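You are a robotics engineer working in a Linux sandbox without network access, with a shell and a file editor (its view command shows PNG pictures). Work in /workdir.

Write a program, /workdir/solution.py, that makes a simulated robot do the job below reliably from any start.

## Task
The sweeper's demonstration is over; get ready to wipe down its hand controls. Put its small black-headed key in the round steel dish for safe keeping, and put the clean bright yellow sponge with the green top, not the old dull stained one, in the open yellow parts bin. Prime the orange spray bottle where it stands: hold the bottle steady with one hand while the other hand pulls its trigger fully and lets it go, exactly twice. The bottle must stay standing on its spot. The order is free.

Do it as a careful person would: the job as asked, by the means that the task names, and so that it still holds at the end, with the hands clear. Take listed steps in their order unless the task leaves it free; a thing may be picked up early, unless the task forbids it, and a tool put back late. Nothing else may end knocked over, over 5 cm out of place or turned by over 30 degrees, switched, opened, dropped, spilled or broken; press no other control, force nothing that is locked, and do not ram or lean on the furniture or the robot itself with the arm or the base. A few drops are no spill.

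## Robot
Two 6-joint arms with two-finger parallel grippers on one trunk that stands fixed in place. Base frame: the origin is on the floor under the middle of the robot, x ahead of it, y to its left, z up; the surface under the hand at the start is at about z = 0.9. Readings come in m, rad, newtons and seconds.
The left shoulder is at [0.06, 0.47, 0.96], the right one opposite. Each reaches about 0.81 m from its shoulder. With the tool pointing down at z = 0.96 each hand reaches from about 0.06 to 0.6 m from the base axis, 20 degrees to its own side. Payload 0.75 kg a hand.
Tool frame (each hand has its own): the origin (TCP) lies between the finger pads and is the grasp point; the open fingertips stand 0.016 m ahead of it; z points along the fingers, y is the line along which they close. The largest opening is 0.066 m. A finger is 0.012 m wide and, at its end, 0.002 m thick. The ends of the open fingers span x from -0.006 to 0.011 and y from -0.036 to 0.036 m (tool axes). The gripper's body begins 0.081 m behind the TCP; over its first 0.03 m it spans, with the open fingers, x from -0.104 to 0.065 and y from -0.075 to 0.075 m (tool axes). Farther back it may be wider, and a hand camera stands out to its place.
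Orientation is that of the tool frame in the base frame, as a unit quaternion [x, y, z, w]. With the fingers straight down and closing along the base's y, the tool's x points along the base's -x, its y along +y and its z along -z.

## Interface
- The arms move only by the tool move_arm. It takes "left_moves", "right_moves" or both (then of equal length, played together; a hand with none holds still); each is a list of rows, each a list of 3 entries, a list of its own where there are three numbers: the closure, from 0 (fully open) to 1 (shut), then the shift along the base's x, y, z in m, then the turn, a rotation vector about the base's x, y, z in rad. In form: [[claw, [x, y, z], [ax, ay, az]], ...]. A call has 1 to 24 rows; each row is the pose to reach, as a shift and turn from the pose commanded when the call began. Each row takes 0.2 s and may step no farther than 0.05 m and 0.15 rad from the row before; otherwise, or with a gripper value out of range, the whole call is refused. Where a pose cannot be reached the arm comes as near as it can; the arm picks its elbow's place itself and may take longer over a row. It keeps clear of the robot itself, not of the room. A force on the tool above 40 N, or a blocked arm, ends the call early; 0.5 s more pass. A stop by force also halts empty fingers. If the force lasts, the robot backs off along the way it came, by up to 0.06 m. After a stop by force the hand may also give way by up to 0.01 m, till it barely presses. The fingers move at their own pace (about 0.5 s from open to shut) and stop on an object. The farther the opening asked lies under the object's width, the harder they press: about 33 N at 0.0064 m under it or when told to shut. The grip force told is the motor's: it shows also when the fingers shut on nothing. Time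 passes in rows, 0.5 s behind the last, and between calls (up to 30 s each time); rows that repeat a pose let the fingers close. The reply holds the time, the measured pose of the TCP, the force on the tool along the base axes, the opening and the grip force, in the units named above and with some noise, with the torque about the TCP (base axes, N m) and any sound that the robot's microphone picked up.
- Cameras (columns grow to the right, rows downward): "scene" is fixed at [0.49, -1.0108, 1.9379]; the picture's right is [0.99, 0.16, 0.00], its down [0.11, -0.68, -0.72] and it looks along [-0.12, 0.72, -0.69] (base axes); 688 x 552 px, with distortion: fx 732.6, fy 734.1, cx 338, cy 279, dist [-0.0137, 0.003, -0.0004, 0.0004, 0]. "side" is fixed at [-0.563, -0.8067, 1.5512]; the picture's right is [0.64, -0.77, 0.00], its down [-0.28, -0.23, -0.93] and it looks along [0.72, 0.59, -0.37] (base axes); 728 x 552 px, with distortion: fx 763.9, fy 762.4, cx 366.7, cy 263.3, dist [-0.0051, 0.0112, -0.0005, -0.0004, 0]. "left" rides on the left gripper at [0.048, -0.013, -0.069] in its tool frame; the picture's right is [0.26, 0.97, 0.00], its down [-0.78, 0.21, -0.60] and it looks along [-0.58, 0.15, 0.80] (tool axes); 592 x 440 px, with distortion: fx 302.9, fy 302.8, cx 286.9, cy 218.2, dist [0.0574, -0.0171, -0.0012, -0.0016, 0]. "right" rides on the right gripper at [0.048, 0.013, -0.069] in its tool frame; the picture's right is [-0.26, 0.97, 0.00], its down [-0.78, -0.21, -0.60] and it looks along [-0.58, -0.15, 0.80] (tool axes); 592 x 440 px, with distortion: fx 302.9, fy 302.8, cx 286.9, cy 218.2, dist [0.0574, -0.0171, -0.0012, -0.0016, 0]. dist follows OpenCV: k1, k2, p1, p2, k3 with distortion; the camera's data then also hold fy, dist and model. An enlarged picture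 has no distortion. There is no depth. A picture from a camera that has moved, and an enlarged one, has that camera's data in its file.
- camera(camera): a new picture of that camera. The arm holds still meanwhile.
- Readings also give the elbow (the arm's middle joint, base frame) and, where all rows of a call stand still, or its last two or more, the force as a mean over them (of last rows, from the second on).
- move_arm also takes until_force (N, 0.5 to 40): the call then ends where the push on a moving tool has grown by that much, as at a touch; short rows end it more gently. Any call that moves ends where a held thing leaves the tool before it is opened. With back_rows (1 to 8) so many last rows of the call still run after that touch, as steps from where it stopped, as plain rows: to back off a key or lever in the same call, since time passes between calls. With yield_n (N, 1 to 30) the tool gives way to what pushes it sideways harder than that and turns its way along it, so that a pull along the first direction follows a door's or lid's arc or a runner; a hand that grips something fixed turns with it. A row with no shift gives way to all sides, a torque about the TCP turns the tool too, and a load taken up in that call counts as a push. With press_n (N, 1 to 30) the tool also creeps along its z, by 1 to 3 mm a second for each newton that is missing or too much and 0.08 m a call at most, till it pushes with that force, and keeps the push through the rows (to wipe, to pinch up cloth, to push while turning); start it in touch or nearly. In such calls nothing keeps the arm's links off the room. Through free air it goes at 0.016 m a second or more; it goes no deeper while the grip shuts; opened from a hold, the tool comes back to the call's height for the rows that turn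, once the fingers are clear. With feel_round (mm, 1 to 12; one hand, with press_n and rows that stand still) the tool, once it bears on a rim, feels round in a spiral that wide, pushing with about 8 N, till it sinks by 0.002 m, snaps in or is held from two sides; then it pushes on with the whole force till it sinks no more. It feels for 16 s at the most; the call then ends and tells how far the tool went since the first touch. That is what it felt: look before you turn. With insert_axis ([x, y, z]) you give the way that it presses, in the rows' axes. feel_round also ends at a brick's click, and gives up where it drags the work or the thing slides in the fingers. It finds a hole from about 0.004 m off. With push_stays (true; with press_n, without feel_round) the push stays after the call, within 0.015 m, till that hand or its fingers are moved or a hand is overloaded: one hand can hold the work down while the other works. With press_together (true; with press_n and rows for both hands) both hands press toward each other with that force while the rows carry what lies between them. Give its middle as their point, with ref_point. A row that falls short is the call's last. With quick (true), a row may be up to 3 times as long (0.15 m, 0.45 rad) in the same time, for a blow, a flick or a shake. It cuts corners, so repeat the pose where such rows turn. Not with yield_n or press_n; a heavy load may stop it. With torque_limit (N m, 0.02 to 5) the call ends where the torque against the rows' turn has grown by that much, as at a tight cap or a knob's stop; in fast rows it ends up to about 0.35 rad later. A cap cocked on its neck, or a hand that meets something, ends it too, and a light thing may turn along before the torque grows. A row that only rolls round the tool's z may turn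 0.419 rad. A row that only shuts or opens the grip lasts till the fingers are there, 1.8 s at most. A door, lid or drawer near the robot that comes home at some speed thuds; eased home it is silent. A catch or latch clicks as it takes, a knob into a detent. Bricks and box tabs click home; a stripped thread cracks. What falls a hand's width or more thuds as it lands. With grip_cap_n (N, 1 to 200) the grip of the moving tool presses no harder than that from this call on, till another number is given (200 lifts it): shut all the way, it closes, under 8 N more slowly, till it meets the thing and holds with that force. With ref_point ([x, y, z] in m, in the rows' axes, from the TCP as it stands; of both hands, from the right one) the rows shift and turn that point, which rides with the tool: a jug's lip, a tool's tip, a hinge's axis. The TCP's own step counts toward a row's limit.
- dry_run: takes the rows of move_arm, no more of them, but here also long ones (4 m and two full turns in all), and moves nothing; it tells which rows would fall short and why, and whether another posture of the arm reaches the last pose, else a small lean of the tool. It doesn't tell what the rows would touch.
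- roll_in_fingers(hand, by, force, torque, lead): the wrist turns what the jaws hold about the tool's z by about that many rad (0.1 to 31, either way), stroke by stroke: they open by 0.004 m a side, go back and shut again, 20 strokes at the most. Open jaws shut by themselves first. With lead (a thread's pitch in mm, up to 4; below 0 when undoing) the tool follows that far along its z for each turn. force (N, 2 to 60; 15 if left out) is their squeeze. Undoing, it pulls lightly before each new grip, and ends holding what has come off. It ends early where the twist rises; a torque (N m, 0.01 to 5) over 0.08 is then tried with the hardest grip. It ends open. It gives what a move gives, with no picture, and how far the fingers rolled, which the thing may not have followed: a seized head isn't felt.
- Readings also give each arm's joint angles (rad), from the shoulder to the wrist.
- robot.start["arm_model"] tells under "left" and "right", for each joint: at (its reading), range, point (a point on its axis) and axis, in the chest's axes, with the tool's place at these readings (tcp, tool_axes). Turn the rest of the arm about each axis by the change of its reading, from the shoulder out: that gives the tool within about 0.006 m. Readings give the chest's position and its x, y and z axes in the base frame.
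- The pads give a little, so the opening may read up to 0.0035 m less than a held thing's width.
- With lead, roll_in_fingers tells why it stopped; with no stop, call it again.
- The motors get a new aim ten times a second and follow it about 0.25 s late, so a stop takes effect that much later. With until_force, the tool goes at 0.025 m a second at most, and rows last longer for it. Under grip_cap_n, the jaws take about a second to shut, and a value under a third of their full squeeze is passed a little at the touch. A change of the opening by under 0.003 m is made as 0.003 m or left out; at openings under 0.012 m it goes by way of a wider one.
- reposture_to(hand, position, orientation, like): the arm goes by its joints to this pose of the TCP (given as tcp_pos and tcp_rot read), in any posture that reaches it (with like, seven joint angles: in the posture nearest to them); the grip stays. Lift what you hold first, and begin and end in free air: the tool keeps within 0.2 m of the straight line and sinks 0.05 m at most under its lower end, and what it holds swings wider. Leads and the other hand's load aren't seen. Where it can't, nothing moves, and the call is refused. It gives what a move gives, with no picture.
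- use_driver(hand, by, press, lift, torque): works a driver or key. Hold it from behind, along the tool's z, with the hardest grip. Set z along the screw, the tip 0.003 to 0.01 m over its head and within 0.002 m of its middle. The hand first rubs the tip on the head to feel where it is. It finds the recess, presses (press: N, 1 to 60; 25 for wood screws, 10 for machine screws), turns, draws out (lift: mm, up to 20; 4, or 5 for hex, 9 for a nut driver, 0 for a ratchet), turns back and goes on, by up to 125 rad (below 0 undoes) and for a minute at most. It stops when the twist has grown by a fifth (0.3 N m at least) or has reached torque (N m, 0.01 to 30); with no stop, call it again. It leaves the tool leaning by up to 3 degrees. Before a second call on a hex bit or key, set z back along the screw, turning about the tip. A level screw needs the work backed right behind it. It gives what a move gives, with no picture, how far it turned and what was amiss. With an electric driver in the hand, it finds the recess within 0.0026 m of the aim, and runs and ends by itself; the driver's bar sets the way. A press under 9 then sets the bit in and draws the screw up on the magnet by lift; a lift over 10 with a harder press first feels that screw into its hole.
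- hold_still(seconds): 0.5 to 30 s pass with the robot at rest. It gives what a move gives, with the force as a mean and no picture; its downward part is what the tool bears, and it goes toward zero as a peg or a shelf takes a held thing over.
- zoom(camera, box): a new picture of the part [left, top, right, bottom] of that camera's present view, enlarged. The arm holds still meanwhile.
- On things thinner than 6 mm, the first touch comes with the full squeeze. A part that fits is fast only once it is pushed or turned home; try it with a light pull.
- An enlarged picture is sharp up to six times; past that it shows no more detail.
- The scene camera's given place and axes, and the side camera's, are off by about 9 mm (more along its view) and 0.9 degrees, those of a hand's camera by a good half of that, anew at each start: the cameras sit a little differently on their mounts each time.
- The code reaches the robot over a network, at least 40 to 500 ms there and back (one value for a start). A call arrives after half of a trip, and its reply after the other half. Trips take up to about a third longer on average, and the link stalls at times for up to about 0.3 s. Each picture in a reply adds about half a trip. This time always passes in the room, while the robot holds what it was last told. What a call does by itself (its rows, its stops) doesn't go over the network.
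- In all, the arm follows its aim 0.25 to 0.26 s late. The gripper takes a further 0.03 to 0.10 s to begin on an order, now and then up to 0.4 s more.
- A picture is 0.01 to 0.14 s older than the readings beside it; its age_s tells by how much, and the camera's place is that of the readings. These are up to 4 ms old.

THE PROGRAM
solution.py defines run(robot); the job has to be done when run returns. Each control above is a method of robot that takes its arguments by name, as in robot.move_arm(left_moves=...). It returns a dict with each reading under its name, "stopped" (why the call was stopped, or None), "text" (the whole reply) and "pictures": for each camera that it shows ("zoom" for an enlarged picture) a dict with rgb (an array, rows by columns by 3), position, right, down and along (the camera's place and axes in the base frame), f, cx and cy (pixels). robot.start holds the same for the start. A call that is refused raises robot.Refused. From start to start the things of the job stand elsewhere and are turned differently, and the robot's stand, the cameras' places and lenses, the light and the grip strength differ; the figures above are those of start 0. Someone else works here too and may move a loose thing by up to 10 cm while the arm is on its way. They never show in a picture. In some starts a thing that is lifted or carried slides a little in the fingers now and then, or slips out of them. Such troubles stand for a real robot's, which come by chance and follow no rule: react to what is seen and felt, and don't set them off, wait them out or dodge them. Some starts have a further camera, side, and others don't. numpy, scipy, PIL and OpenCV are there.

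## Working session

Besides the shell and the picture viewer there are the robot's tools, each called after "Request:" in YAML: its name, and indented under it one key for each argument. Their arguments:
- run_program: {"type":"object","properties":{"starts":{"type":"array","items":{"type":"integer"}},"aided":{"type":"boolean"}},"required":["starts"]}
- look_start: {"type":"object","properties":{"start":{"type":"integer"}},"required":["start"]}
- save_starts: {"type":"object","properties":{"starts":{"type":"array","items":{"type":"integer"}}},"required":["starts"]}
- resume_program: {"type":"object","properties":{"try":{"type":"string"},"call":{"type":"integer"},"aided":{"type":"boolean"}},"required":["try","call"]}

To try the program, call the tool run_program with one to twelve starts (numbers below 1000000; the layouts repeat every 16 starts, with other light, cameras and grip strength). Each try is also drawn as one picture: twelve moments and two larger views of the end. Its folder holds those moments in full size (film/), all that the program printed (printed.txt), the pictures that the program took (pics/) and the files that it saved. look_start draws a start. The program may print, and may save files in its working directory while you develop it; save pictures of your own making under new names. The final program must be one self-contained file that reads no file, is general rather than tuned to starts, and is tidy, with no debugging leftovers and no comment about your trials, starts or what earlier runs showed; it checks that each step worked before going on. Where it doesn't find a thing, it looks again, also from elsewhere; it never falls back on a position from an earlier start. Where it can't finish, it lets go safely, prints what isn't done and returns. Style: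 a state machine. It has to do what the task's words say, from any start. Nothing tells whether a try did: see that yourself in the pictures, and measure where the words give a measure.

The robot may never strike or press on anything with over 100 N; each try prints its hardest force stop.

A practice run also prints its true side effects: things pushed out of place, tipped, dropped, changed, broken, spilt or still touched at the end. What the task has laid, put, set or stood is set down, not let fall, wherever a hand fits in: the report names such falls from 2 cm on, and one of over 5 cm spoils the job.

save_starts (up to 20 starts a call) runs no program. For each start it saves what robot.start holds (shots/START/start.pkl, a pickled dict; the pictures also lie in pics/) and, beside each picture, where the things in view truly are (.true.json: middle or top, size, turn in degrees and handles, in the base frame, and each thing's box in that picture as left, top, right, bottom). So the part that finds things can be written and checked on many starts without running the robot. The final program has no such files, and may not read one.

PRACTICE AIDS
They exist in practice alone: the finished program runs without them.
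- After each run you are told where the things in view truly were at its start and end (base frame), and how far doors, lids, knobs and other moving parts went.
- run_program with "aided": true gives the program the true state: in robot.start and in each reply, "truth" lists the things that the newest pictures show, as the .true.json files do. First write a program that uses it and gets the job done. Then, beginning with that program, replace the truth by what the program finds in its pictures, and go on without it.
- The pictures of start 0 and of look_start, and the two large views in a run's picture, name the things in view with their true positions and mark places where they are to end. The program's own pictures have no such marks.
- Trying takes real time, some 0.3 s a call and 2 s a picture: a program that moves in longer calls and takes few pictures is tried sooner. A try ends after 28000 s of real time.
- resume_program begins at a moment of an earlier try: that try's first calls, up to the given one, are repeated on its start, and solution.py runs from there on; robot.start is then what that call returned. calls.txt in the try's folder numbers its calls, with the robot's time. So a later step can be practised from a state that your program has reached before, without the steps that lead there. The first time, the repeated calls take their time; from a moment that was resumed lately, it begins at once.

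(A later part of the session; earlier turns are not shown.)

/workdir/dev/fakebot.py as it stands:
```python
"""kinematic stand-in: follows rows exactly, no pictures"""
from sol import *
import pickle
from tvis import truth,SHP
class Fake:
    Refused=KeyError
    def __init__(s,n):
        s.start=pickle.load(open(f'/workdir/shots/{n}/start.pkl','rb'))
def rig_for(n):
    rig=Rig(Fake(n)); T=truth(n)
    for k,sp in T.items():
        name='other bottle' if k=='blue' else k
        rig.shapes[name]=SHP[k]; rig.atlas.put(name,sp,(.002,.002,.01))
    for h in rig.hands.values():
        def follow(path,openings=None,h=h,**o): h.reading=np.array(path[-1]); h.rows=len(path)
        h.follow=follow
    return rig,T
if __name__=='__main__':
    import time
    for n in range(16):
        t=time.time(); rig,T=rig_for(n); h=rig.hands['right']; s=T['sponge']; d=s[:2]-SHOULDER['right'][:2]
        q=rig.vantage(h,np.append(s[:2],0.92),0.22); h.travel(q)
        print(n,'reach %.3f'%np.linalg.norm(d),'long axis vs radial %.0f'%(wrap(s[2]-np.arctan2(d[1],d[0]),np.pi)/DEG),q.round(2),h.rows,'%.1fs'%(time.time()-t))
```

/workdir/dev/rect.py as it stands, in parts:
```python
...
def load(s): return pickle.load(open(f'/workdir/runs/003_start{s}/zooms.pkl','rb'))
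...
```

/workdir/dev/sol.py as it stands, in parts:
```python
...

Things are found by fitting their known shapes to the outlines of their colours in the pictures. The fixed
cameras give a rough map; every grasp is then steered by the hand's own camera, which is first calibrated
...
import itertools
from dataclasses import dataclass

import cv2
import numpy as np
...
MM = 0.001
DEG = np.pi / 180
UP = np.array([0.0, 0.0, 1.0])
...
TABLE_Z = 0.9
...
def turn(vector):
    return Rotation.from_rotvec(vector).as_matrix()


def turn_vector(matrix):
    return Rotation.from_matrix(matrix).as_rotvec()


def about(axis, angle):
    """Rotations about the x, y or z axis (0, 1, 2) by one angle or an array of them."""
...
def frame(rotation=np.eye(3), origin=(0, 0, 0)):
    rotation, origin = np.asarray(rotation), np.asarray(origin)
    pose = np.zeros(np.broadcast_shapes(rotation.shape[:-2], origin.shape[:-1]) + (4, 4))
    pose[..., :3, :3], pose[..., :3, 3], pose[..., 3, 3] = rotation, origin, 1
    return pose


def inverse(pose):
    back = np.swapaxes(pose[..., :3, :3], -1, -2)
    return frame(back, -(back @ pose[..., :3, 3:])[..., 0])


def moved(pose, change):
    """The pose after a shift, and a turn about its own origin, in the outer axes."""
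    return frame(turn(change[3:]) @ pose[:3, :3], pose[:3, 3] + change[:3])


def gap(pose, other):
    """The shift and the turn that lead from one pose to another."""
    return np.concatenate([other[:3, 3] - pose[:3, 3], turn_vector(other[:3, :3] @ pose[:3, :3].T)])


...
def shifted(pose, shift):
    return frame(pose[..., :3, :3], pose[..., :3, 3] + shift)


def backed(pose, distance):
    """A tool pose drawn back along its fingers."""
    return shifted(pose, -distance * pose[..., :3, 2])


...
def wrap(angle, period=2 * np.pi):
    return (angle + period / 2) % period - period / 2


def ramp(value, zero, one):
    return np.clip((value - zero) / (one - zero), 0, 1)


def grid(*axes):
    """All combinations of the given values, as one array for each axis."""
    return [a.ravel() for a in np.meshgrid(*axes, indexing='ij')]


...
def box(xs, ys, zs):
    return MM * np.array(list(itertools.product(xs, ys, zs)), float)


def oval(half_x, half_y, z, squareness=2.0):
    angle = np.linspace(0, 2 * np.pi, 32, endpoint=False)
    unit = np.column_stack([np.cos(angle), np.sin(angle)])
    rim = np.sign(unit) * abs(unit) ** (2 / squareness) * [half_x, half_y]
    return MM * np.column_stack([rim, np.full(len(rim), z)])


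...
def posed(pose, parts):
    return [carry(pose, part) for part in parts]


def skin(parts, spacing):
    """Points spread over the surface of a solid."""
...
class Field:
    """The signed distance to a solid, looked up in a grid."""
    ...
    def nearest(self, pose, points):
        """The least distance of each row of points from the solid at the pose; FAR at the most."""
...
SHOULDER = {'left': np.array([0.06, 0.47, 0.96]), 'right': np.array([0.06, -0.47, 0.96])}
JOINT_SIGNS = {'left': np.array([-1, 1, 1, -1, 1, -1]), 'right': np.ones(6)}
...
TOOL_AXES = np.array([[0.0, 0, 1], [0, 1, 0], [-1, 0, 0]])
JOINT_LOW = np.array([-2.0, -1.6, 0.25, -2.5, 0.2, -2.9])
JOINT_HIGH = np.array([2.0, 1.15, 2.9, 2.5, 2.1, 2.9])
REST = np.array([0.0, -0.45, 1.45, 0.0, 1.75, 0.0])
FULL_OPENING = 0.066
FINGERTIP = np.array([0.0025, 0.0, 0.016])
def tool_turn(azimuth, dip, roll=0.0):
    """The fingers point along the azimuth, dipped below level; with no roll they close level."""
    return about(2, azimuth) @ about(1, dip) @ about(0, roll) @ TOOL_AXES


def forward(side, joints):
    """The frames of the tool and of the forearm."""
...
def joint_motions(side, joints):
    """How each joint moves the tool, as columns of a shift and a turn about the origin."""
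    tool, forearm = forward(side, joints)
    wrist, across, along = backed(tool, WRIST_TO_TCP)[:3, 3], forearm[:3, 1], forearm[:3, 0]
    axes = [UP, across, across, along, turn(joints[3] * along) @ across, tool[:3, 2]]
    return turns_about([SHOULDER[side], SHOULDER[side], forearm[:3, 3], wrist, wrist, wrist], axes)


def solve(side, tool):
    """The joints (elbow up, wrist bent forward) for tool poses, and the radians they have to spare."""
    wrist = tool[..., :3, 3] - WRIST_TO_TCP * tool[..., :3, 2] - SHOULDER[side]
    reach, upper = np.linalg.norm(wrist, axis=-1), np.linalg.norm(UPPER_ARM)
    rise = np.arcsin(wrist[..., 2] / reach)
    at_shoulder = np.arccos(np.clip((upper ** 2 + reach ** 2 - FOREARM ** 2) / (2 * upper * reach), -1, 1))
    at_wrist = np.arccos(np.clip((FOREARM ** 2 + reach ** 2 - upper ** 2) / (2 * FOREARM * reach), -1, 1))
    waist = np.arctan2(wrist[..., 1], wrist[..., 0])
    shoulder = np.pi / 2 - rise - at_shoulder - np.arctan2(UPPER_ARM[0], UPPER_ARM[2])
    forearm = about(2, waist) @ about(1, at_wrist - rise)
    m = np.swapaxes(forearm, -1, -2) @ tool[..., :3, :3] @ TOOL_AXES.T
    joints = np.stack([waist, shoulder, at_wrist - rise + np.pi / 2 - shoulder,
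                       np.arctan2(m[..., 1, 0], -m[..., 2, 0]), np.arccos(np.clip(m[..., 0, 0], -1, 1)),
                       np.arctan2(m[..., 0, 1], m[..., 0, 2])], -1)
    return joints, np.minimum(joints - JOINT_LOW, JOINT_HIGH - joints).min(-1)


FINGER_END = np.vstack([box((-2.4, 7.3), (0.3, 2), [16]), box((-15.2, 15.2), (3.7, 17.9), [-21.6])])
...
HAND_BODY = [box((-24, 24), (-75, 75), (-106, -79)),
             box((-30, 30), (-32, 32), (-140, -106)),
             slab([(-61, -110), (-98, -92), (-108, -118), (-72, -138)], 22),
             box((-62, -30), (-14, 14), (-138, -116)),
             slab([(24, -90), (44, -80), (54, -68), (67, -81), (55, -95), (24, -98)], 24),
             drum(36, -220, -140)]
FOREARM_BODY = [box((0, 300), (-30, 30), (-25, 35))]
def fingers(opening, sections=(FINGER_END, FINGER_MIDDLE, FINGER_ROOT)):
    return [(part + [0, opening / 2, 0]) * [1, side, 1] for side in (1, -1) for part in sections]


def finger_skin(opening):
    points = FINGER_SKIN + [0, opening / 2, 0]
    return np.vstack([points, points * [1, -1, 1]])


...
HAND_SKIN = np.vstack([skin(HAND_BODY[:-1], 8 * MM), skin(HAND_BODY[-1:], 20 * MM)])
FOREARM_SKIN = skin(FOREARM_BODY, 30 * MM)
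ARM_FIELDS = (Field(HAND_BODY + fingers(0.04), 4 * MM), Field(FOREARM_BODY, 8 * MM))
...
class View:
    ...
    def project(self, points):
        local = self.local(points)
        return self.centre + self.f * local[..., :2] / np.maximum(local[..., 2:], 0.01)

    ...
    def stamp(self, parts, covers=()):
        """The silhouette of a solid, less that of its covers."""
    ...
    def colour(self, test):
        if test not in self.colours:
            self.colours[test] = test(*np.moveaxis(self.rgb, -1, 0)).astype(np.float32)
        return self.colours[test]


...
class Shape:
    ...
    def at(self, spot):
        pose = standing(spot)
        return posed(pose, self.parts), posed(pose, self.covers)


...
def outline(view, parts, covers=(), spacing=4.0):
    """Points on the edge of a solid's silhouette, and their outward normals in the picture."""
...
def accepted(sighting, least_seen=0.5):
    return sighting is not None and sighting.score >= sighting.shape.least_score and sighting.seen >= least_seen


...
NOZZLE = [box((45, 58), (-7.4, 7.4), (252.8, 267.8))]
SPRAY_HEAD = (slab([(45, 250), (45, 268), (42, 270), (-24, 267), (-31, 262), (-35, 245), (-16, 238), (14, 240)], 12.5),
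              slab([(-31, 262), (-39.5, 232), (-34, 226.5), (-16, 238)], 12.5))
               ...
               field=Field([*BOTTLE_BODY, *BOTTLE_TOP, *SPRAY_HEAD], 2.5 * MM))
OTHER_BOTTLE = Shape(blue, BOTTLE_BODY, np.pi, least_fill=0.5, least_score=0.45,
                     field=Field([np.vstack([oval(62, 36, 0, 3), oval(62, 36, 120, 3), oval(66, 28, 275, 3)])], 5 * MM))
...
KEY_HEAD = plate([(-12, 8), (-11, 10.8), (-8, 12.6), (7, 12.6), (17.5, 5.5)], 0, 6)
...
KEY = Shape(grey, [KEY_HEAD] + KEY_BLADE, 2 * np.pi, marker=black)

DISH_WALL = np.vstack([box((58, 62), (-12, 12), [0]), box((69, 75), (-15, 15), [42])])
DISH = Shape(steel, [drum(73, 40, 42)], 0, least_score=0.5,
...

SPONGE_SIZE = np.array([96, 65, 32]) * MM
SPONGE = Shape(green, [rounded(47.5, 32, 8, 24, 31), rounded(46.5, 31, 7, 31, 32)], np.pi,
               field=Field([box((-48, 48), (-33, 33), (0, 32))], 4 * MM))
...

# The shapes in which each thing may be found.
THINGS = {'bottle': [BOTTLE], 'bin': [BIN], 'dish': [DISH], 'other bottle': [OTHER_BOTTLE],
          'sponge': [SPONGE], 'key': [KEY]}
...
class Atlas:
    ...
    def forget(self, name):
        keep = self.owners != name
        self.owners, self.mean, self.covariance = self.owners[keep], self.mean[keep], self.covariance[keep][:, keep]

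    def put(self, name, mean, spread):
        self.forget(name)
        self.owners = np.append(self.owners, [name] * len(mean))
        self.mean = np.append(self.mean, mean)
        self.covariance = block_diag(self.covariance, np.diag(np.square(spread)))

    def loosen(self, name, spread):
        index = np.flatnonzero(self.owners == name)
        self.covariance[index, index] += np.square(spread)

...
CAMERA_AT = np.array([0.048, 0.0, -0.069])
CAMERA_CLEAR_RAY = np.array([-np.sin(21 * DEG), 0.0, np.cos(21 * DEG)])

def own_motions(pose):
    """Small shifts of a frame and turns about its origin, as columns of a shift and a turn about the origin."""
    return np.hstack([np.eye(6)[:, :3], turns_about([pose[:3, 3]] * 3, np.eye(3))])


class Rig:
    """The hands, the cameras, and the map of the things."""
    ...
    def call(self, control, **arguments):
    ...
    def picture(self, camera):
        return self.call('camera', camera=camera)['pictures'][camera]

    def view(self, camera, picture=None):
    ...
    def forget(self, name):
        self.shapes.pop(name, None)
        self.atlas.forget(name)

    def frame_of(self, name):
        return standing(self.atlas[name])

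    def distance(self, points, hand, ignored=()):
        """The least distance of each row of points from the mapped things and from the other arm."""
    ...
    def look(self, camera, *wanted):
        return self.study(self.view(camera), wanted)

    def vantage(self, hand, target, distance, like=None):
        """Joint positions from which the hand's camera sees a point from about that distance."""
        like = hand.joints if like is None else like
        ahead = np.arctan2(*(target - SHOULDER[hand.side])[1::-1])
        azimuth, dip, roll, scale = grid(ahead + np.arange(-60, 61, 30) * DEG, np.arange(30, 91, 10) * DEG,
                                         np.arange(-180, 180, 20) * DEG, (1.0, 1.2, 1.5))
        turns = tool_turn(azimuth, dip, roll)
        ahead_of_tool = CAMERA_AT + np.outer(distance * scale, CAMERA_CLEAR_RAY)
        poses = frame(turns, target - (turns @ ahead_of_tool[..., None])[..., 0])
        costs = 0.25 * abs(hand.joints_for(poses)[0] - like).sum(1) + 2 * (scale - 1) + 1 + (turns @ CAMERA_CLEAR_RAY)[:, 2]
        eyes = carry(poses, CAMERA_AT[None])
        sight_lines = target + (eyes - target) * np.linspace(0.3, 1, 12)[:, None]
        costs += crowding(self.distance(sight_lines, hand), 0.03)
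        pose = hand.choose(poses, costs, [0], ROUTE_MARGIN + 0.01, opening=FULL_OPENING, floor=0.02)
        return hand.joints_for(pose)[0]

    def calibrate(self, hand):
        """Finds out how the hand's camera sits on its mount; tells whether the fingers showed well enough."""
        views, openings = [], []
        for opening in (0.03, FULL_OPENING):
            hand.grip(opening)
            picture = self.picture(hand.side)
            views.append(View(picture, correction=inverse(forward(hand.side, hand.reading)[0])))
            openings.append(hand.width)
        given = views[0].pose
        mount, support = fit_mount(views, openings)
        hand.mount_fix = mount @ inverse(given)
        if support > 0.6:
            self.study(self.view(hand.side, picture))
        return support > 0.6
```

```bash
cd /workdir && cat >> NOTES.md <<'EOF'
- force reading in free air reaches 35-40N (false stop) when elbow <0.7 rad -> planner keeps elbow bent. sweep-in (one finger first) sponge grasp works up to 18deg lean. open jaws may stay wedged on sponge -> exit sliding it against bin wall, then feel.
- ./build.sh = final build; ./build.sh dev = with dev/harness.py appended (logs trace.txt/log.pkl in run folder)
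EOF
python - <<'EOF'
r=open('src/20_robot.py').read()
r=r.replace("JOINT_LOW = np.array([-2.0, -1.6, 0.25, -2.5, 0.2, -2.9])\nJOINT_HIGH = np.array([2.0, 1.15, 2.9, 2.5, 2.1, 2.9])","JOINT_LOW = np.array([-2.0, -1.6, 0.55, -2.5, 0.25, -2.95])\nJOINT_HIGH = np.array([2.0, 1.18, 2.9, 2.5, 2.15, 2.95])")
r=r.replace('''for tool poses, and the radians they have to spare."""''','''for tool poses; out of reach, the elbow comes out straight."""''')
r=r.replace('''    joints = np.stack([waist, shoulder, at_wrist - rise + np.pi / 2 - shoulder,
                       np.arctan2(m[..., 1, 0], -m[..., 2, 0]), np.arccos(np.clip(m[..., 0, 0], -1, 1)),
                       np.arctan2(m[..., 0, 1], m[..., 0, 2])], -1)
    return joints, np.minimum(joints - JOINT_LOW, JOINT_HIGH - joints).min(-1)
''','''    return np.stack([waist, shoulder, at_wrist - rise + np.pi / 2 - shoulder,
                     np.arctan2(m[..., 1, 0], -m[..., 2, 0]), np.arccos(np.clip(m[..., 0, 0], -1, 1)),
                     np.arctan2(m[..., 0, 1], m[..., 0, 2])], -1)


def spare(joints):
    """The radians left to the nearest joint limit."""
    return np.minimum(joints - JOINT_LOW, JOINT_HIGH - joints).min(-1)


def awkwardness(joints):
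    """The cost of a posture. With the elbow near straight, the joints' friction passes for a great force."""
    return (4 * np.maximum(0.25 - spare(joints), 0) + 4 * np.maximum(1.05 - joints[..., 2], 0) ** 2
            + 0.04 * abs(joints - REST)[..., 3:].sum(-1))


def tip_at(turns, x, y, z):
    """Tool poses with these turns and the middle between the fingertips at these places."""
    return frame(turns, np.stack(np.broadcast_arrays(x, y, z), -1) - turns @ FINGERTIP)
''')
open('src/20_robot.py','w').write(r)
g=open('src/10_geometry.py').read()
g=g.replace("from dataclasses import dataclass\n","from dataclasses import dataclass\nfrom enum import Enum, auto\n")
open('src/10_geometry.py','w').write(g)
EOF
cat > src/60_hand.py <<'EOF'
# ---------------------------------------------------------------- moving the hands

DEAD_BAND = np.array([0.005, 0.032, 0.014, 0.005, 0.005, 0.005])
SAG = np.array([0.0, 0.016, 0.004, 0.0, 0.0, 0.0])
ARM_ERROR = np.array([1.2 * DEG] * 3 + [2.8 * DEG] * 3 + [4 * MM] * 3)
ARM_DRIFT = np.array([0.2 * DEG] * 3 + [0.35 * DEG] * 3 + [3.5 * MM] * 3)
LIFT = -np.eye(6)[1]
ROUTE_MARGIN = 0.035
CLUTTER_HEIGHT = 0.03
FINGER_ALLOWANCE = 0.006


class Setback(Exception):
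    """A step did not work out."""


def crowding(clearance, margin):
    """The cost of less clearance than is wished for."""
    return 4 * np.maximum(1 - clearance / margin, 0) ** 2


class Hand:
    """One arm. It is steered by where it is believed to be, not by where it is read to be."""

    def __init__(self, side, rig):
        self.side, self.rig, self.atlas = side, rig, rig.atlas
        self.atlas.put(side, np.zeros(9), ARM_ERROR)
        self.reading = self.width = self.squeeze = None
        self.opening = FULL_OPENING         # as last ordered
        self.play = np.zeros(6)             # where each joint's order lies in its dead band
        self.mount_fix = np.eye(4)          # from the given place of its camera to the true one
        self.load = []                      # what it holds, as a solid in the tool frame

    def note(self, reply):
        reading = np.delete(reply[f'{self.side}_joint angles'], 2) * JOINT_SIGNS[self.side]
        if self.reading is not None:
            self.atlas.loosen(self.side, ARM_DRIFT * np.sqrt(np.linalg.norm(reading - self.reading)))
        self.reading = reading
        self.width, self.squeeze = reply[f'{self.side}_gripper_width'], reply[f'{self.side}_grip_force']

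    @property
    def joints(self):
        return self.reading + self.atlas[self.side][:6]

    @property
    def pose(self):
        return self.frames(self.joints)[0]

    def frames(self, joints):
        return [shifted(pose, self.atlas[self.side][6:]) for pose in forward(self.side, joints)]

    def joints_for(self, pose):
        return solve(self.side, shifted(pose, -self.atlas[self.side][6:]))

    def above(self, pose, height):
        """The pose lifted by the shoulder alone, which is in reach whenever the pose is."""
        radius = np.linalg.norm((pose[..., :3, 3] - SHOULDER[self.side])[..., :2], axis=-1, keepdims=True)
        return self.frames(self.joints_for(pose) + LIFT * height / radius)[0]

    def slopes(self):
        return np.hstack([joint_motions(self.side, self.joints), np.eye(6)[:, :3]])

    def correction(self):
        """Turns the given frame of a picture from this hand into the believed one."""
        return self.pose @ self.mount_fix @ inverse(forward(self.side, self.reading)[0])

    def solid(self):
        tool, forearm = self.frames(self.joints)
        return posed(tool, fingers(self.width) + HAND_BODY + self.load) + posed(forearm, FOREARM_BODY)

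    # Planning

    def clearance(self, joints, opening=FULL_OPENING, touching=(), floor=-1.0):
        """How far the arm stays from the things and from the other arm at each of these joint positions.

        The fingers and their load may touch the things named, and come down to the floor, a height over the table.
        """
        tool, forearm = self.frames(joints)
        body = np.concatenate([carry(tool, HAND_SKIN), carry(forearm, FOREARM_SKIN)], 1)
        tips = carry(tool, np.vstack([finger_skin(opening)] + [skin([part], 0.01) for part in self.load]))
        return np.minimum.reduce([self.rig.distance(body, self), body[..., 2].min(1) - TABLE_Z - CLUTTER_HEIGHT,
                                  self.rig.distance(tips, self, touching) + FINGER_ALLOWANCE,
                                  tips[..., 2].min(1) - TABLE_Z - floor])

    def ranked(self, stages, costs, margin, count=1, **conditions):
        """The best candidates as (cost, index); each stage holds a tool pose for every candidate."""
        joints = self.joints_for(np.array(stages))
        costs = costs + awkwardness(joints).max(0)
        feasible = (spare(joints).min(0) > 0.02) & (np.ptp(joints, axis=0).max(-1) < 1.5) & np.isfinite(costs)
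        order = [index for index in np.argsort(costs) if feasible[index]]
        found = []
        for first in range(0, len(order), 30):
            chunk = order[first:first + 30]
            if len(found) >= count and costs[chunk[0]] > found[count - 1][0]:
                break
            clear = np.min([self.clearance(stage[chunk], **conditions) for stage in joints], 0)
            found += [(costs[k] + crowding(c, margin), k) for k, c in zip(chunk, clear) if c > margin / 4]
            found.sort()
        return found[:count]

    def choose(self, stages, costs, margin, **conditions):
        for _, index in self.ranked(stages, costs, margin, **conditions):
            return index
        raise Setback(f'the {self.side} hand finds no room to work')

    def paced(self, waypoints):
        """Joint positions from here through the waypoints, a row apart."""
        path = [self.joints]
        for goal in waypoints:
            if abs(goal - path[-1]).max() > 0:
                poses = self.frames(np.linspace(path[-1], goal, 11))[0]
                shift = np.linalg.norm(np.diff(poses[:, :3, 3], axis=0), axis=1).max()
                swing = np.linalg.norm(turn_vector(poses[1:, :3, :3] @ inverse(poses[:-1])[:, :3, :3]), axis=1).max()
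                rows = int(max(10 * shift / 0.03, 10 * swing / 0.11, abs(goal - path[-1]).max() / 0.12)) + 1
                path.extend(np.linspace(path[-1], goal, rows + 1)[1:])
        return np.array(path)

    def route(self, goal):
        """The lowest of several routes to the joint positions that keeps clear of everything."""
        routes = [(first + last + 2 * len(via), [self.joints + first * LIFT, *via, goal + last * LIFT, goal])
                  for first, last in itertools.product((0, 0.07, 0.15, 0.28, 0.5), repeat=2) for via in ([], [REST])]
        least_lack, best = 0.012, None
        for _, waypoints in sorted(routes, key=lambda route: route[0]):
            path = self.paced(waypoints)
            clear = self.clearance(path, self.width, floor=0.02)
            tcp = self.frames(path)[0][:, :3, 3]
            near_ends = np.minimum(*[clear[k] + 0.25 * np.linalg.norm(tcp - tcp[k], axis=1) for k in (0, -1)])
            lack = (np.minimum(near_ends - 2 * MM, ROUTE_MARGIN) - clear).max()
            if lack < least_lack:
                least_lack, best = lack, path
            if lack <= 0:
                break
        if best is None:
            raise Setback(f'the {self.side} hand has no clear route')
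        return best[1:]

    def line(self, poses, pace):
        """The joint positions along straight lines through the poses, a pace apart."""
        steps = [self.pose]
        for pose in poses:
            start, way = steps[-1], gap(steps[-1], pose)
            rows = int(max(np.linalg.norm(way[:3]) / pace, np.linalg.norm(way[3:]) / (6 * pace))) + 1
            steps += [moved(start, way * k / rows) for k in range(1, rows + 1)]
        path = self.joints_for(np.array(steps))
        if spare(path).min() < -0.2 or abs(np.diff(path, axis=0)).max() > 1:
            raise Setback(f'the {self.side} hand cannot reach its goal')
        return path[1:]

    # Moving

    def follow(self, path, opening=None):
        """Passes through the joint positions, a row for each, changing the opening evenly on the way."""
        openings = np.linspace(self.opening, self.opening if opening is None else opening, len(path) + 1)[1:]
        for first in range(0, len(path), 18):
            self.send(path[first:first + 18] - self.atlas[self.side][:6], openings[first:first + 18])

    def send(self, path, openings):
        """One call. Each order leads its joint by half the dead band, in the way that the joint is to turn."""
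        play, anchor, rows = self.play, self.reading, []
        order = self.reading + play - SAG
        start = forward(self.side, order)[0]
        for joints, opening in zip(path, openings):
            moving = abs(joints - anchor) > 0.0012
            play = np.where(moving, np.sign(joints - anchor) * DEAD_BAND / 2, play)
            anchor = np.where(moving, joints, anchor)
            step = gap(forward(self.side, order)[0], forward(self.side, joints + play - SAG)[0])
            count = int(max(np.linalg.norm(step[:3]) / 0.047, np.linalg.norm(step[3:]) / 0.14)) + 1
            for order in np.linspace(order, joints + play - SAG, count + 1)[1:]:
                change = gap(start, forward(self.side, order)[0])
                rows.append([closure(opening), change[:3].tolist(), change[3:].tolist()])
        self.opening = openings[-1]
        self.play_rows(rows[:24])
        self.play = np.clip(play + path[-1] - self.reading, -DEAD_BAND / 2, DEAD_BAND / 2)

    def play_rows(self, rows, **options):
        stopped = self.rig.call('move_arm', **{f'{self.side}_moves': rows}, **options)['stopped']
        if stopped:
            self.play = SAG
            raise Setback(f'the {self.side} hand was {stopped}')

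    def travel(self, pose):
        self.follow(self.route(self.joints_for(pose)))

    def slide(self, *poses, pace=0.012, opening=None):
        self.follow(self.line(poses, pace), opening)

    def settle(self, pose, tolerance=2 * MM, pace=0.012, tries=5):
        """Slides to the pose and corrects what the soft joints leave over."""
        for _ in range(tries):
            miss = gap(self.pose, pose)
            if np.linalg.norm(miss[:3]) < tolerance and np.linalg.norm(miss[3:]) < 12 * tolerance:
                break
            self.slide(pose, pace=pace)

    def rise(self, height):
        self.follow(self.paced([self.joints_for(self.above(self.pose, height))])[1:])

    def grip(self, opening, force=200):
        """Opens or shuts the fingers where the hand stands, with that force at the most."""
        self.opening = opening
        self.play_rows([[closure(opening), [0, 0, 0], [0, 0, 0]]] * 2, grip_cap_n=force)


def closure(opening):
    return float(np.clip(1 - opening / FULL_OPENING, 0, 1))


EOF
python - <<'EOF'
r=open('/workdir/src/70_rig.py').read()
a=r.index('    def vantage'); b=r.index('    def calibrate')
r=r[:a]+'''    def watch(self, hand, name):
        """Looks at a thing that the hand is closing in on; it has to be about where it was."""
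        before = inverse(hand.pose) @ self.frame_of(name)
        if name not in self.look(hand.side, name):
            raise Setback(f'the {name} is not to be seen')
        change = gap(before, inverse(hand.pose) @ self.frame_of(name))
        if np.linalg.norm(change[:3]) > 0.02 or np.linalg.norm(change[3:]) > 12 * DEG:
            raise Setback(f'the {name} is not where it was')

    def face(self, hand, target, distance):
        """Takes the hand to where its camera sees a point from about that distance."""
        ahead = np.arctan2(*(target - SHOULDER[hand.side])[1::-1])
        azimuth, dip, roll, scale = grid(ahead + np.arange(-60, 61, 30) * DEG, np.arange(30, 91, 10) * DEG,
                                         np.arange(-90, 91, 30) * DEG, (1.0, 1.2, 1.5))
        turns = tool_turn(azimuth, dip, roll)
        rays = turns @ CAMERA_CLEAR_RAY
        eyes = target - distance * scale[:, None] * rays
        sight_lines = target + (eyes - target)[:, None] * np.linspace(0.3, 1, 12)[:, None]
        costs = 2 * (scale - 1) + 2 * (1 + rays[:, 2]) + crowding(self.distance(sight_lines, hand), 0.03)
        poses = frame(turns, eyes - turns @ CAMERA_AT)
        hand.travel(poses[hand.choose([poses], costs, ROUTE_MARGIN + 0.01, floor=0.02)])

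    def visit(self, hand, name):
        """Looks at a mapped thing from close by; tells whether it was seen."""
        for _ in range(2):
            shape, before = self.shapes[name], self.atlas[name]
            self.face(hand, np.append(before[:2], TABLE_Z + shape.middle), 0.14 + 0.9 * shape.extent)
            if name not in self.look(hand.side, name):
                return False
            if np.linalg.norm(self.atlas[name][:2] - before[:2]) < 0.04:
                break
        return True

    def find(self, hand, name, hints=()):
        """Gets a thing before the hand's camera: by the map, by the fixed cameras or by going over the table."""
        if name in self.shapes and self.visit(hand, name):
            return
        for camera in self.fixed_cameras:
            if name in self.look(camera, name) and self.visit(hand, name):
                return
        side = np.sign(SHOULDER[hand.side][1])
        for x, y in [*hints, *((x, side * y) for x, y in LOOKOUTS)]:
            self.face(hand, np.array([x, y, TABLE_Z]), 0.42)
            if name in self.look(hand.side, name) and self.visit(hand, name):
                return
        raise Setback(f'the {name} was not found')

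'''+r[b:]
r=r.replace('''

def own_motions''','''LOOKOUTS = ((0.45, 0.35), (0.42, 0.15), (0.45, -0.02), (0.62, 0.1), (0.62, 0.35))


def own_motions''',1)
open('/workdir/src/70_rig.py','w').write(r)
t=open('/workdir/src/40_things.py').read()
t=t.replace("SPONGE_SIZE = np.array([96, 65, 32]) * MM\n","SPONGE_SIZE = np.array([96, 66, 32]) * MM\n")
t=t.replace("\n# The shapes in which","BIN_FLOOR, BIN_HALF_WIDTH = 4 * MM, 68 * MM\n\n# The shapes in which")
t=t.replace("DISH_WALL =","DISH_FLOOR = 2 * MM\nDISH_WALL =")
t=t.replace("OTHER_BOTTLE =","HEAD_FIELD = Field([*NOZZLE, *SPRAY_HEAD], 1.5 * MM)\nOTHER_BOTTLE =")
open('/workdir/src/40_things.py','w').write(t)
EOF
cat > src/80_errands.py <<'EOF'
# ---------------------------------------------------------------- taking a thing to its container

class Errand:
    """What the key and the sponge have in common. Poses are kept in the frame of the thing that they refer to."""
    thing = container = goal = None
    entry_height = None

    def __init__(self, rig):
        self.rig, self.hand, self.done, self.setbacks = rig, None, False, 0
        self.hints = []         # where the thing may lie if it is not where it is mapped
        self.hold = None        # the tool's pose in the frame of the held thing
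        self.way_down = None    # the tool's poses for setting it down, in the frame of the container

    def on_thing(self, pose):
        return self.rig.frame_of(self.thing) @ pose

    def on_container(self, pose):
        return self.rig.frame_of(self.container) @ pose

    def take_over(self, solid):
        """The thing is in the fingers: it leaves the map and becomes the hand's load."""
        self.hold = inverse(self.rig.frame_of(self.thing)) @ self.hand.pose
        self.hand.load = posed(inverse(self.hold), solid)
        self.rig.forget(self.thing)
        self.hand.rise(0.04)
        self.check_hold()

    def check_hold(self):
        if not self.holding():
            raise Setback(f'the {self.thing} is not in the fingers')

    def carry_over(self):
        """Brings the thing over the container, which is looked at again there."""
        hand = self.hand
        self.way_down = self.plan_way_down()
        hand.travel(hand.above(self.on_container(self.way_down[0]), self.entry_height))
        self.check_hold()
        self.rig.watch(hand, self.container)

    def put_back(self):
        """Sets the held thing down on the table where it was taken from."""
        hand, pose = self.hand, self.taken_at
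        hand.travel(hand.above(pose, 0.04))
        hand.slide(pose, pace=0.006)
        hand.grip(FULL_OPENING)
        hand.load = []
        hand.rise(0.06)


class KeyErrand(Errand):
    thing, container, goal = 'key', 'dish', 'the key is in the steel dish'
    entry_height = 0.075
    OPENING = 0.044

    def holding(self):
        return 0.004 < self.hand.width < 0.036 and self.hand.squeeze > 5

    def pick(self):
        """Pinches the head across its width, with the fingertips down on the table."""
        hand = self.hand
        flip, skew, pitch, lean = grid((0, np.pi), np.arange(-45, 46, 9) * DEG, np.arange(-48, 49, 8) * DEG,
                                       np.array([-5, 0, 5]) * DEG)
        turns = about(2, flip + skew) @ about(0, lean) @ tool_turn(0, np.pi / 2 + pitch)
        tips = np.vstack(fingers(0.03, [FINGER_END])) - FINGERTIP
        grasps = tip_at(turns, 0.0, 0.0, -(turns[:, 2] @ tips.T).min(1))
        poses = self.on_thing(grasps)
        costs = (skew / 0.45) ** 2 + (pitch / 0.9) ** 2 + (lean / 0.12) ** 2
        grasp = grasps[hand.choose([hand.above(poses, h) for h in (0, 0.03, 0.06)], costs, 0.025, opening=self.OPENING)]
        hand.grip(self.OPENING)
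        hand.travel(hand.above(self.on_thing(grasp), 0.055))
        self.rig.watch(hand, 'key')
        hand.settle(hand.above(self.on_thing(grasp), 0.016), 2.5 * MM)
        self.rig.watch(hand, 'key')
        self.taken_at = self.on_thing(grasp)
        for _ in range(3):
            hand.slide(shifted(self.taken_at, -1.5 * MM * UP), pace=0.004)
            if hand.pose[2, 3] < self.taken_at[2, 3] + 1.2 * MM:
                break
        hand.grip(0.0)
        self.check_hold()
        self.take_over([np.vstack(KEY.parts)])

    def plan_way_down(self):
        hand = self.hand
        yaw, x, y, tilt = grid(np.arange(0, 360, 15) * DEG, *[np.array([-15, 0, 15]) * MM] * 2, np.array([-15, 0, 15]) * DEG)
        lying = frame(about(2, yaw) @ about(1, tilt), np.column_stack([x, y, DISH_FLOOR + 0.012 * abs(tilt)]))
        ways = lying @ frame(origin=(-0.01, 0, 0)) @ self.hold
        poses = self.on_container(ways)
        turned = abs(hand.joints_for(poses) - hand.joints)[:, 3:].sum(1)
        costs = (np.hypot(x, y) / 0.03) ** 2 + (tilt / 0.2) ** 2 + 0.1 * turned
        stages = [hand.above(poses, h) for h in (0, 0.03, self.entry_height)]
        return [ways[hand.choose(stages, costs, 0.022, opening=self.OPENING)]]

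    def set_down(self):
        hand, pose = self.hand, self.on_container(self.way_down[0])
        hand.slide(hand.above(pose, 0.04), hand.above(pose, 0.012))
        hand.settle(pose, 3 * MM, pace=0.004, tries=3)
        if hand.pose[2, 3] > pose[2, 3] + 0.012:
            raise Setback('the key does not come down to the floor of the dish')
        hand.grip(self.OPENING)
        hand.load = []
        hand.rise(self.entry_height)

    def lies_inside(self, view):
        """Whether the floor of the dish shows a dark patch of the size of the key's head."""
        floor = view.stamp(posed(self.on_container(np.eye(4)), [oval(60, 60, 4)])) > view.blocked
        head = view.stamp(posed(self.on_container(np.eye(4)), [KEY_HEAD])).sum()
        if floor.sum() < 5 * head:
            return False
        brightness = view.rgb.mean(2)
        patches = (floor & (brightness < 0.55 * np.median(brightness[floor]))).astype(np.uint8)
        kernel = cv2.getStructuringElement(cv2.MORPH_ELLIPSE, (int(0.45 * np.sqrt(head)) | 1,) * 2)
        stats = cv2.connectedComponentsWithStats(cv2.morphologyEx(patches, cv2.MORPH_OPEN, kernel))[2]
        return any(0.5 * head < area < 1.6 * head for area in stats[1:, cv2.CC_STAT_AREA])


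class SpongeErrand(Errand):
    """The sponge is as wide as the open jaws, so it takes a knack to get them over it and off it again."""
    thing, container, goal = 'sponge', 'bin', 'the clean sponge is in the yellow bin'
    entry_height = 0.16
    OPENING = 0.035
    TIP_HEIGHT = 0.010

    def holding(self):
        return self.hand.opening < 0.05 and self.hand.squeeze > 2.5

    def pick(self):
        """One finger goes down beside the sponge and pushes it in line; then the other is tipped over the far edge."""
        hand = self.hand
        flip, side, pitch, lean, along = grid((0, np.pi), (-1, 1), np.arange(-32, 33, 8) * DEG, np.arange(0, 25, 4) * DEG,
                                              np.array([-10, 0, 10]) * MM)

        def first_finger_at(extra_lean, outside, height):
            angle = lean + extra_lean * DEG
            turns = about(2, flip) @ about(0, -side * angle) @ tool_turn(0, np.pi / 2 + pitch)
            across = np.cos(flip) * side * (SPONGE_SIZE[1] / 2 + outside - FULL_OPENING / 2 * np.cos(angle))
            return tip_at(turns, along, across, height + FULL_OPENING / 2 * np.sin(angle))

        slant = FULL_OPENING * np.sin(lean)
        ways = np.array([first_finger_at(10, 4 * MM, 44 * MM), first_finger_at(10, 4 * MM, 23 * MM),
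                         first_finger_at(10, -2 * MM, 22 * MM),
                         first_finger_at(2, -5 * MM, np.clip(28 * MM - slant, 6 * MM, 20 * MM)),
                         first_finger_at(0, -7 * MM, np.maximum(self.TIP_HEIGHT - slant / 2, 4 * MM))])
        poses = self.on_thing(ways)
        costs = (lean / 0.25) ** 2 + ((pitch + 8 * DEG) / 0.6) ** 2 + (along / 0.018) ** 2
        stages = [hand.above(poses[0], 0.025), poses[0], poses[1], poses[-1]]
        way = ways[:, hand.choose(stages, costs, 0.025, touching=['sponge'])]
        hand.travel(hand.above(self.on_thing(way[0]), 0.025))
        self.rig.watch(hand, 'sponge')
        hand.settle(self.on_thing(way[0]))
        self.rig.watch(hand, 'sponge')
        hand.settle(self.on_thing(way[0]), tries=3)
        hand.slide(*self.on_thing(way[1:]), pace=0.004)
        self.taken_at = self.on_thing(way[-1])
        hand.settle(self.taken_at, 3 * MM, pace=0.004, tries=1)
        hand.grip(self.OPENING, 12)
        self.check_hold()
        self.take_over([box((-48, 48), (-33, 33), (0, 32))])

    def plan_way_down(self):
        """The sponge is laid across the bin. The open fingers leave along it, so that the wall strips it off them."""
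        hand = self.hand
        held_pitch = np.arcsin(self.hold[2, 0])
        side, skew, x, off_wall, pitch, swing, drop = grid(
            (-1, 1), np.array([-8, 0, 8]) * DEG, np.arange(-24, 25, 12) * MM, np.array([8, 14]) * MM,
            np.arange(-24, 9, 8) * DEG, np.array([8, 16]) * DEG, np.array([0, 6, 12]) * MM)
        reach = SPONGE_SIZE[0] / 2 + off_wall
        lying = frame(about(2, side * np.pi / 2 + skew),
                      np.column_stack([x, side * (BIN_HALF_WIDTH - reach), BIN_FLOOR + drop]))
        ways = np.array([lying @ tip_at(tool_turn(0, np.pi / 2 + pitch), 0, 0, self.TIP_HEIGHT),
                         lying @ tip_at(tool_turn(0, np.pi / 2 + pitch - swing), reach - 14 * MM, 0, 38 * MM - drop)])
        poses = self.on_container(ways)
        costs = ((pitch - held_pitch) / 0.4) ** 2 + drop / 0.008 + (skew / 0.25) ** 2 + off_wall / 0.03
        stages = [hand.above(poses[0], h) for h in (0, 0.05, 0.1)] + [hand.above(poses[1], h) for h in (0, 0.05, 0.1)]
        load, hand.load = hand.load, []
        try:
            return ways[:, hand.choose(stages, costs, 0.016)]
        finally:
            hand.load = load

    def set_down(self):
        hand = self.hand
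        down, off = self.on_container(self.way_down)
        hand.slide(*[hand.above(down, h) for h in (0.12, 0.08, 0.05)], pace=0.015)
        hand.settle(hand.above(down, 0.05), 3 * MM, tries=2)
        self.check_hold()
        for _ in range(4):
            hand.slide(hand.above(down, 0.02), down, pace=0.008)
            hand.settle(down, 3 * MM, pace=0.004, tries=2)
            hand.grip(FULL_OPENING)
            hand.slide(off, pace=0.005)
            hand.settle(off, 3 * MM, pace=0.005, tries=2)
            hand.grip(self.OPENING, 12)
            if not self.holding():
                hand.load = []
                hand.rise(self.entry_height - 0.02)
                return
        raise Setback('the sponge clings to the fingers')

    def lies_inside(self, view):
        """Whether the sponge's green shows low down in the bin."""
        pose = self.on_container(np.eye(4))
        low_down = view.stamp(posed(pose, [box((-112, 112), (-68, 68), (4, 60))]))
        opening = view.stamp(posed(pose, [box((-112, 112), (-70, 70), [125])]))
        whole = view.stamp(posed(pose, SPONGE.parts)).sum()
        return (view.colour(green)[(low_down & opening) > view.blocked] > 0.5).sum() > 0.15 * whole


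EOF
cat > src/85_priming.py <<'EOF'
# ---------------------------------------------------------------- priming the bottle

class Priming:
    """One hand holds the bottle under its neck. The other comes from the side, with one finger behind the
    collar and one before the trigger, and pulls by shutting. Poses are kept in the bottle's frame."""
    goal = 'the bottle is primed by two full pulls'
    PULLS = 2
    STANDOFF = 0.075
    COLLAR_RADIUS, TRIGGER_FRONT, TRIGGER_STROKE = 16.5 * MM, 46.5 * MM, 10 * MM

    def __init__(self, rig):
        self.rig, self.done, self.setbacks, self.pulls = rig, False, 0, 0
        self.holder = self.puller = self.hold = self.straddle = None
        self.engaged = []       # the hands that are at the bottle

    def on_bottle(self, pose):
        return self.rig.frame_of('bottle') @ pose

    def straddles(self):
        side, skew, dip, roll = grid((-1, 1), np.arange(-30, 31, 6) * DEG, np.arange(0, 19, 6) * DEG, (0, np.pi))
        turns = tool_turn(side * (np.pi / 2 + skew), dip, roll)
        front = self.TRIGGER_FRONT * np.cos(skew) + 6 * MM * abs(np.sin(skew))
        depth = 7 * MM + np.maximum(0, -self.TRIGGER_FRONT * np.sin(skew))
        middle = (front - self.COLLAR_RADIUS) / 2
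        poses = tip_at(turns, middle * np.cos(skew) - depth * np.sin(skew),
                       side * (middle * np.sin(skew) + depth * np.cos(skew)), 211 * MM - depth * np.tan(dip))
        under_head = HEAD_FIELD.nearest(np.eye(4), carry(poses, finger_skin(FULL_OPENING)))
        return poses, ((skew - 14 * DEG) / 0.4) ** 2 + (dip / 0.6) ** 2 + crowding(under_head, 0.009)

    def holds(self):
        azimuth, dip, roll, height = grid(np.arange(0, 360, 10) * DEG, np.arange(0, 31, 10) * DEG, (0, np.pi),
                                          np.array([150, 162, 174, 184]) * MM)
        poses = frame(tool_turn(azimuth, dip, roll), np.outer(height, UP))
        poses = backed(poses, 4 * MM)
        ovalness = ramp(height, 0.18, 0.14)
        tips = carry(poses, finger_skin(0.034))
        by_trigger = TRIGGER_FIELD.nearest(np.eye(4), tips)
        return poses, 5 * ovalness * np.sin(azimuth) ** 2 + (dip / 0.7) ** 2 + crowding(by_trigger, 0.015)

    def plan(self):
        """Picks the hands and their poses."""
        (straddles, straddle_costs), (holds, hold_costs) = self.straddles(), self.holds()

        def shortlist(hand, poses, costs, count):
            stages = [backed(self.on_bottle(poses), back) for back in (0, self.STANDOFF / 2, self.STANDOFF)]
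            return hand.ranked(stages, costs, 0.025, count, touching=['bottle'])

        puller_skin = np.vstack([HAND_SKIN, finger_skin(FULL_OPENING)])
        best = (np.inf,)
        for holder, puller in itertools.permutations(self.rig.hands.values()):
            pulling = shortlist(puller, straddles, straddle_costs, 25)
            for hold_cost, hold in shortlist(holder, holds, hold_costs, 150) if pulling else ():
                costs, index = map(np.array, zip(*pulling))
                if hold_cost + costs[0] >= best[0]:
                    break
                apart = np.minimum(*[ARM_FIELDS[0].nearest(holds[hold], carry(backed(straddles[index], back), puller_skin))
                                     for back in (0, self.STANDOFF / 2)])
                costs = np.where(apart > 0.008, hold_cost + costs + crowding(apart, 0.032), np.inf)
                if costs.min() < best[0]:
                    best = (costs.min(), holder, puller, holds[hold], straddles[index[costs.argmin()]])
        if len(best) == 1:
            raise Setback('the hands find no room at the bottle')
        _, self.holder, self.puller, self.hold, self.straddle = best

    def stand_by(self, hand, pose):
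        hand.grip(FULL_OPENING)
        hand.travel(backed(self.on_bottle(pose), self.STANDOFF))
        self.rig.watch(hand, 'bottle')

    def take_hold(self):
        hand = self.holder
        self.stand_by(self.puller, self.straddle)
        self.stand_by(hand, self.hold)
        self.engaged = [hand]
        hand.settle(backed(self.on_bottle(self.hold), 0.03), 3 * MM)
        self.rig.watch(hand, 'bottle')
        hand.settle(self.on_bottle(self.hold), 1.5 * MM, pace=0.008)
        hand.grip(0.0, 20)
        self.check_hold()
        self.rig.atlas.loosen('bottle', (2 * MM, 2 * MM, 3 * DEG))

    def check_hold(self):
        if not (0.022 < self.holder.width < 0.055 and self.holder.squeeze > 8):
            raise Setback('the bottle is not held')

    def reach_trigger(self):
        hand = self.puller
        self.rig.watch(hand, 'bottle')
        self.engaged = [hand, self.holder]
        for back, tolerance in ((0.04, 3 * MM), (0.028, 1.2 * MM)):
            hand.settle(backed(self.on_bottle(self.straddle), back), tolerance)
            self.rig.watch(hand, 'bottle')
        hand.settle(self.on_bottle(self.straddle), 1.5 * MM, pace=0.005)
        self.rig.watch(hand, 'bottle')

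    def pull(self):
        """Shuts on the trigger. The hand follows the trigger by half its stroke, to leave the bottle unmoved."""
        hand = self.puller
        self.check_hold()
        hand.settle(self.on_bottle(self.straddle), 1.5 * MM, pace=0.005, tries=3)
        closing = self.straddle[:3, 1] * np.sign(self.straddle[0, 1])
        pulled = self.on_bottle(shifted(self.straddle, -closing * self.TRIGGER_STROKE / 2))
        hand.slide(pulled, pace=0.002, opening=0.052)
        hand.grip(0.0, 28)
        self.rig.picture(hand.side)
        if not 0.038 < hand.width < 0.057:
            raise Setback('the trigger was not pulled home')
        self.pulls += 1

    def release(self):
        hand = self.puller
        hand.slide(self.on_bottle(self.straddle), pace=0.002, opening=FULL_OPENING)
        hand.settle(self.on_bottle(self.straddle), 1.5 * MM, pace=0.005, tries=3)
        self.rig.watch(hand, 'bottle')

    def let_go(self):
        """The hands leave the bottle the way they came, the one at the trigger first."""
        while self.engaged:
            hand = self.engaged[0]
            hand.grip(FULL_OPENING)
            pose = self.on_bottle(self.hold if hand is self.holder else self.straddle)
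            hand.slide(backed(pose, self.STANDOFF), pace=0.008)
            self.engaged.pop(0)


EOF
cat > src/90_job.py <<'EOF'
# ---------------------------------------------------------------- the job

class State(Enum):
    SURVEY = auto()
    CALIBRATE = auto()
    CHOOSE = auto()
    FIND = auto()
    PICK = auto()
    CARRY = auto()
    SET_DOWN = auto()
    PLAN_PRIMING = auto()
    HOLD_BOTTLE = auto()
    REACH_TRIGGER = auto()
    PULL = auto()
    RELEASE = auto()
    LET_GO = auto()
    RECOVER = auto()
    FINISH = auto()
    DONE = auto()


class Job:
    """Each state is the method of its name, which returns the next state. A Setback leads to RECOVER."""
    PATIENCE = 7

    def __init__(self, robot):
        self.rig = Rig(robot)
        self.priming = Priming(self.rig)
        self.chores = [KeyErrand(self.rig), SpongeErrand(self.rig), self.priming]
        self.chore = None

    def run(self):
        state = State.SURVEY
        while state is not State.DONE:
            state = self.step(state)

    def step(self, state):
        try:
            return getattr(self, state.name.lower())()
        except Setback as setback:
            print(f'{state.name}: {setback}')
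            self.chore.setbacks += 1
            return State.RECOVER if self.chore.setbacks < 2 * self.PATIENCE else State.CHOOSE

    def survey(self):
        for camera in self.rig.fixed_cameras:
            self.rig.study(self.rig.view(camera, self.rig.robot.start['pictures'][camera]), ['sponge'])
        return State.CALIBRATE

    def calibrate(self):
        for hand in self.rig.hands.values():
            if not self.rig.calibrate(hand):
                print('calibration failed')
        return State.CHOOSE

    def choose(self):
        self.chore = next((c for c in self.chores if not c.done and c.setbacks < self.PATIENCE), None)
        if self.chore is None:
            return State.FINISH
        return State.PLAN_PRIMING if self.chore is self.priming else State.FIND

    def rest(self, *hands):
        for hand in hands:
            if abs(hand.joints - REST).max() > 0.2:
                hand.follow(hand.route(REST))

    def find(self):
        """Looks into the container, and for the thing if it is not there."""
        rig, errand = self.rig, self.chore
        hand = errand.hand = rig.hands['left' if errand.thing == 'key' else 'right']
        hand.grip(FULL_OPENING)
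        if 'bottle' not in rig.shapes:
            rig.find(hand, 'bottle')
        rig.find(hand, errand.container)
        if errand.lies_inside(rig.view(hand.side)):
            errand.done = True
            self.rest(hand)
            return State.CHOOSE
        rig.find(hand, errand.thing, errand.hints)
        return State.PICK

    def pick(self):
        self.chore.pick()
        return State.CARRY

    def carry(self):
        self.chore.carry_over()
        return State.SET_DOWN

    def set_down(self):
        self.chore.set_down()
        return State.FIND

    def plan_priming(self):
        for hand in self.rig.hands.values():
            hand.grip(FULL_OPENING)
            self.rig.find(hand, 'bottle')
            self.rest(hand)
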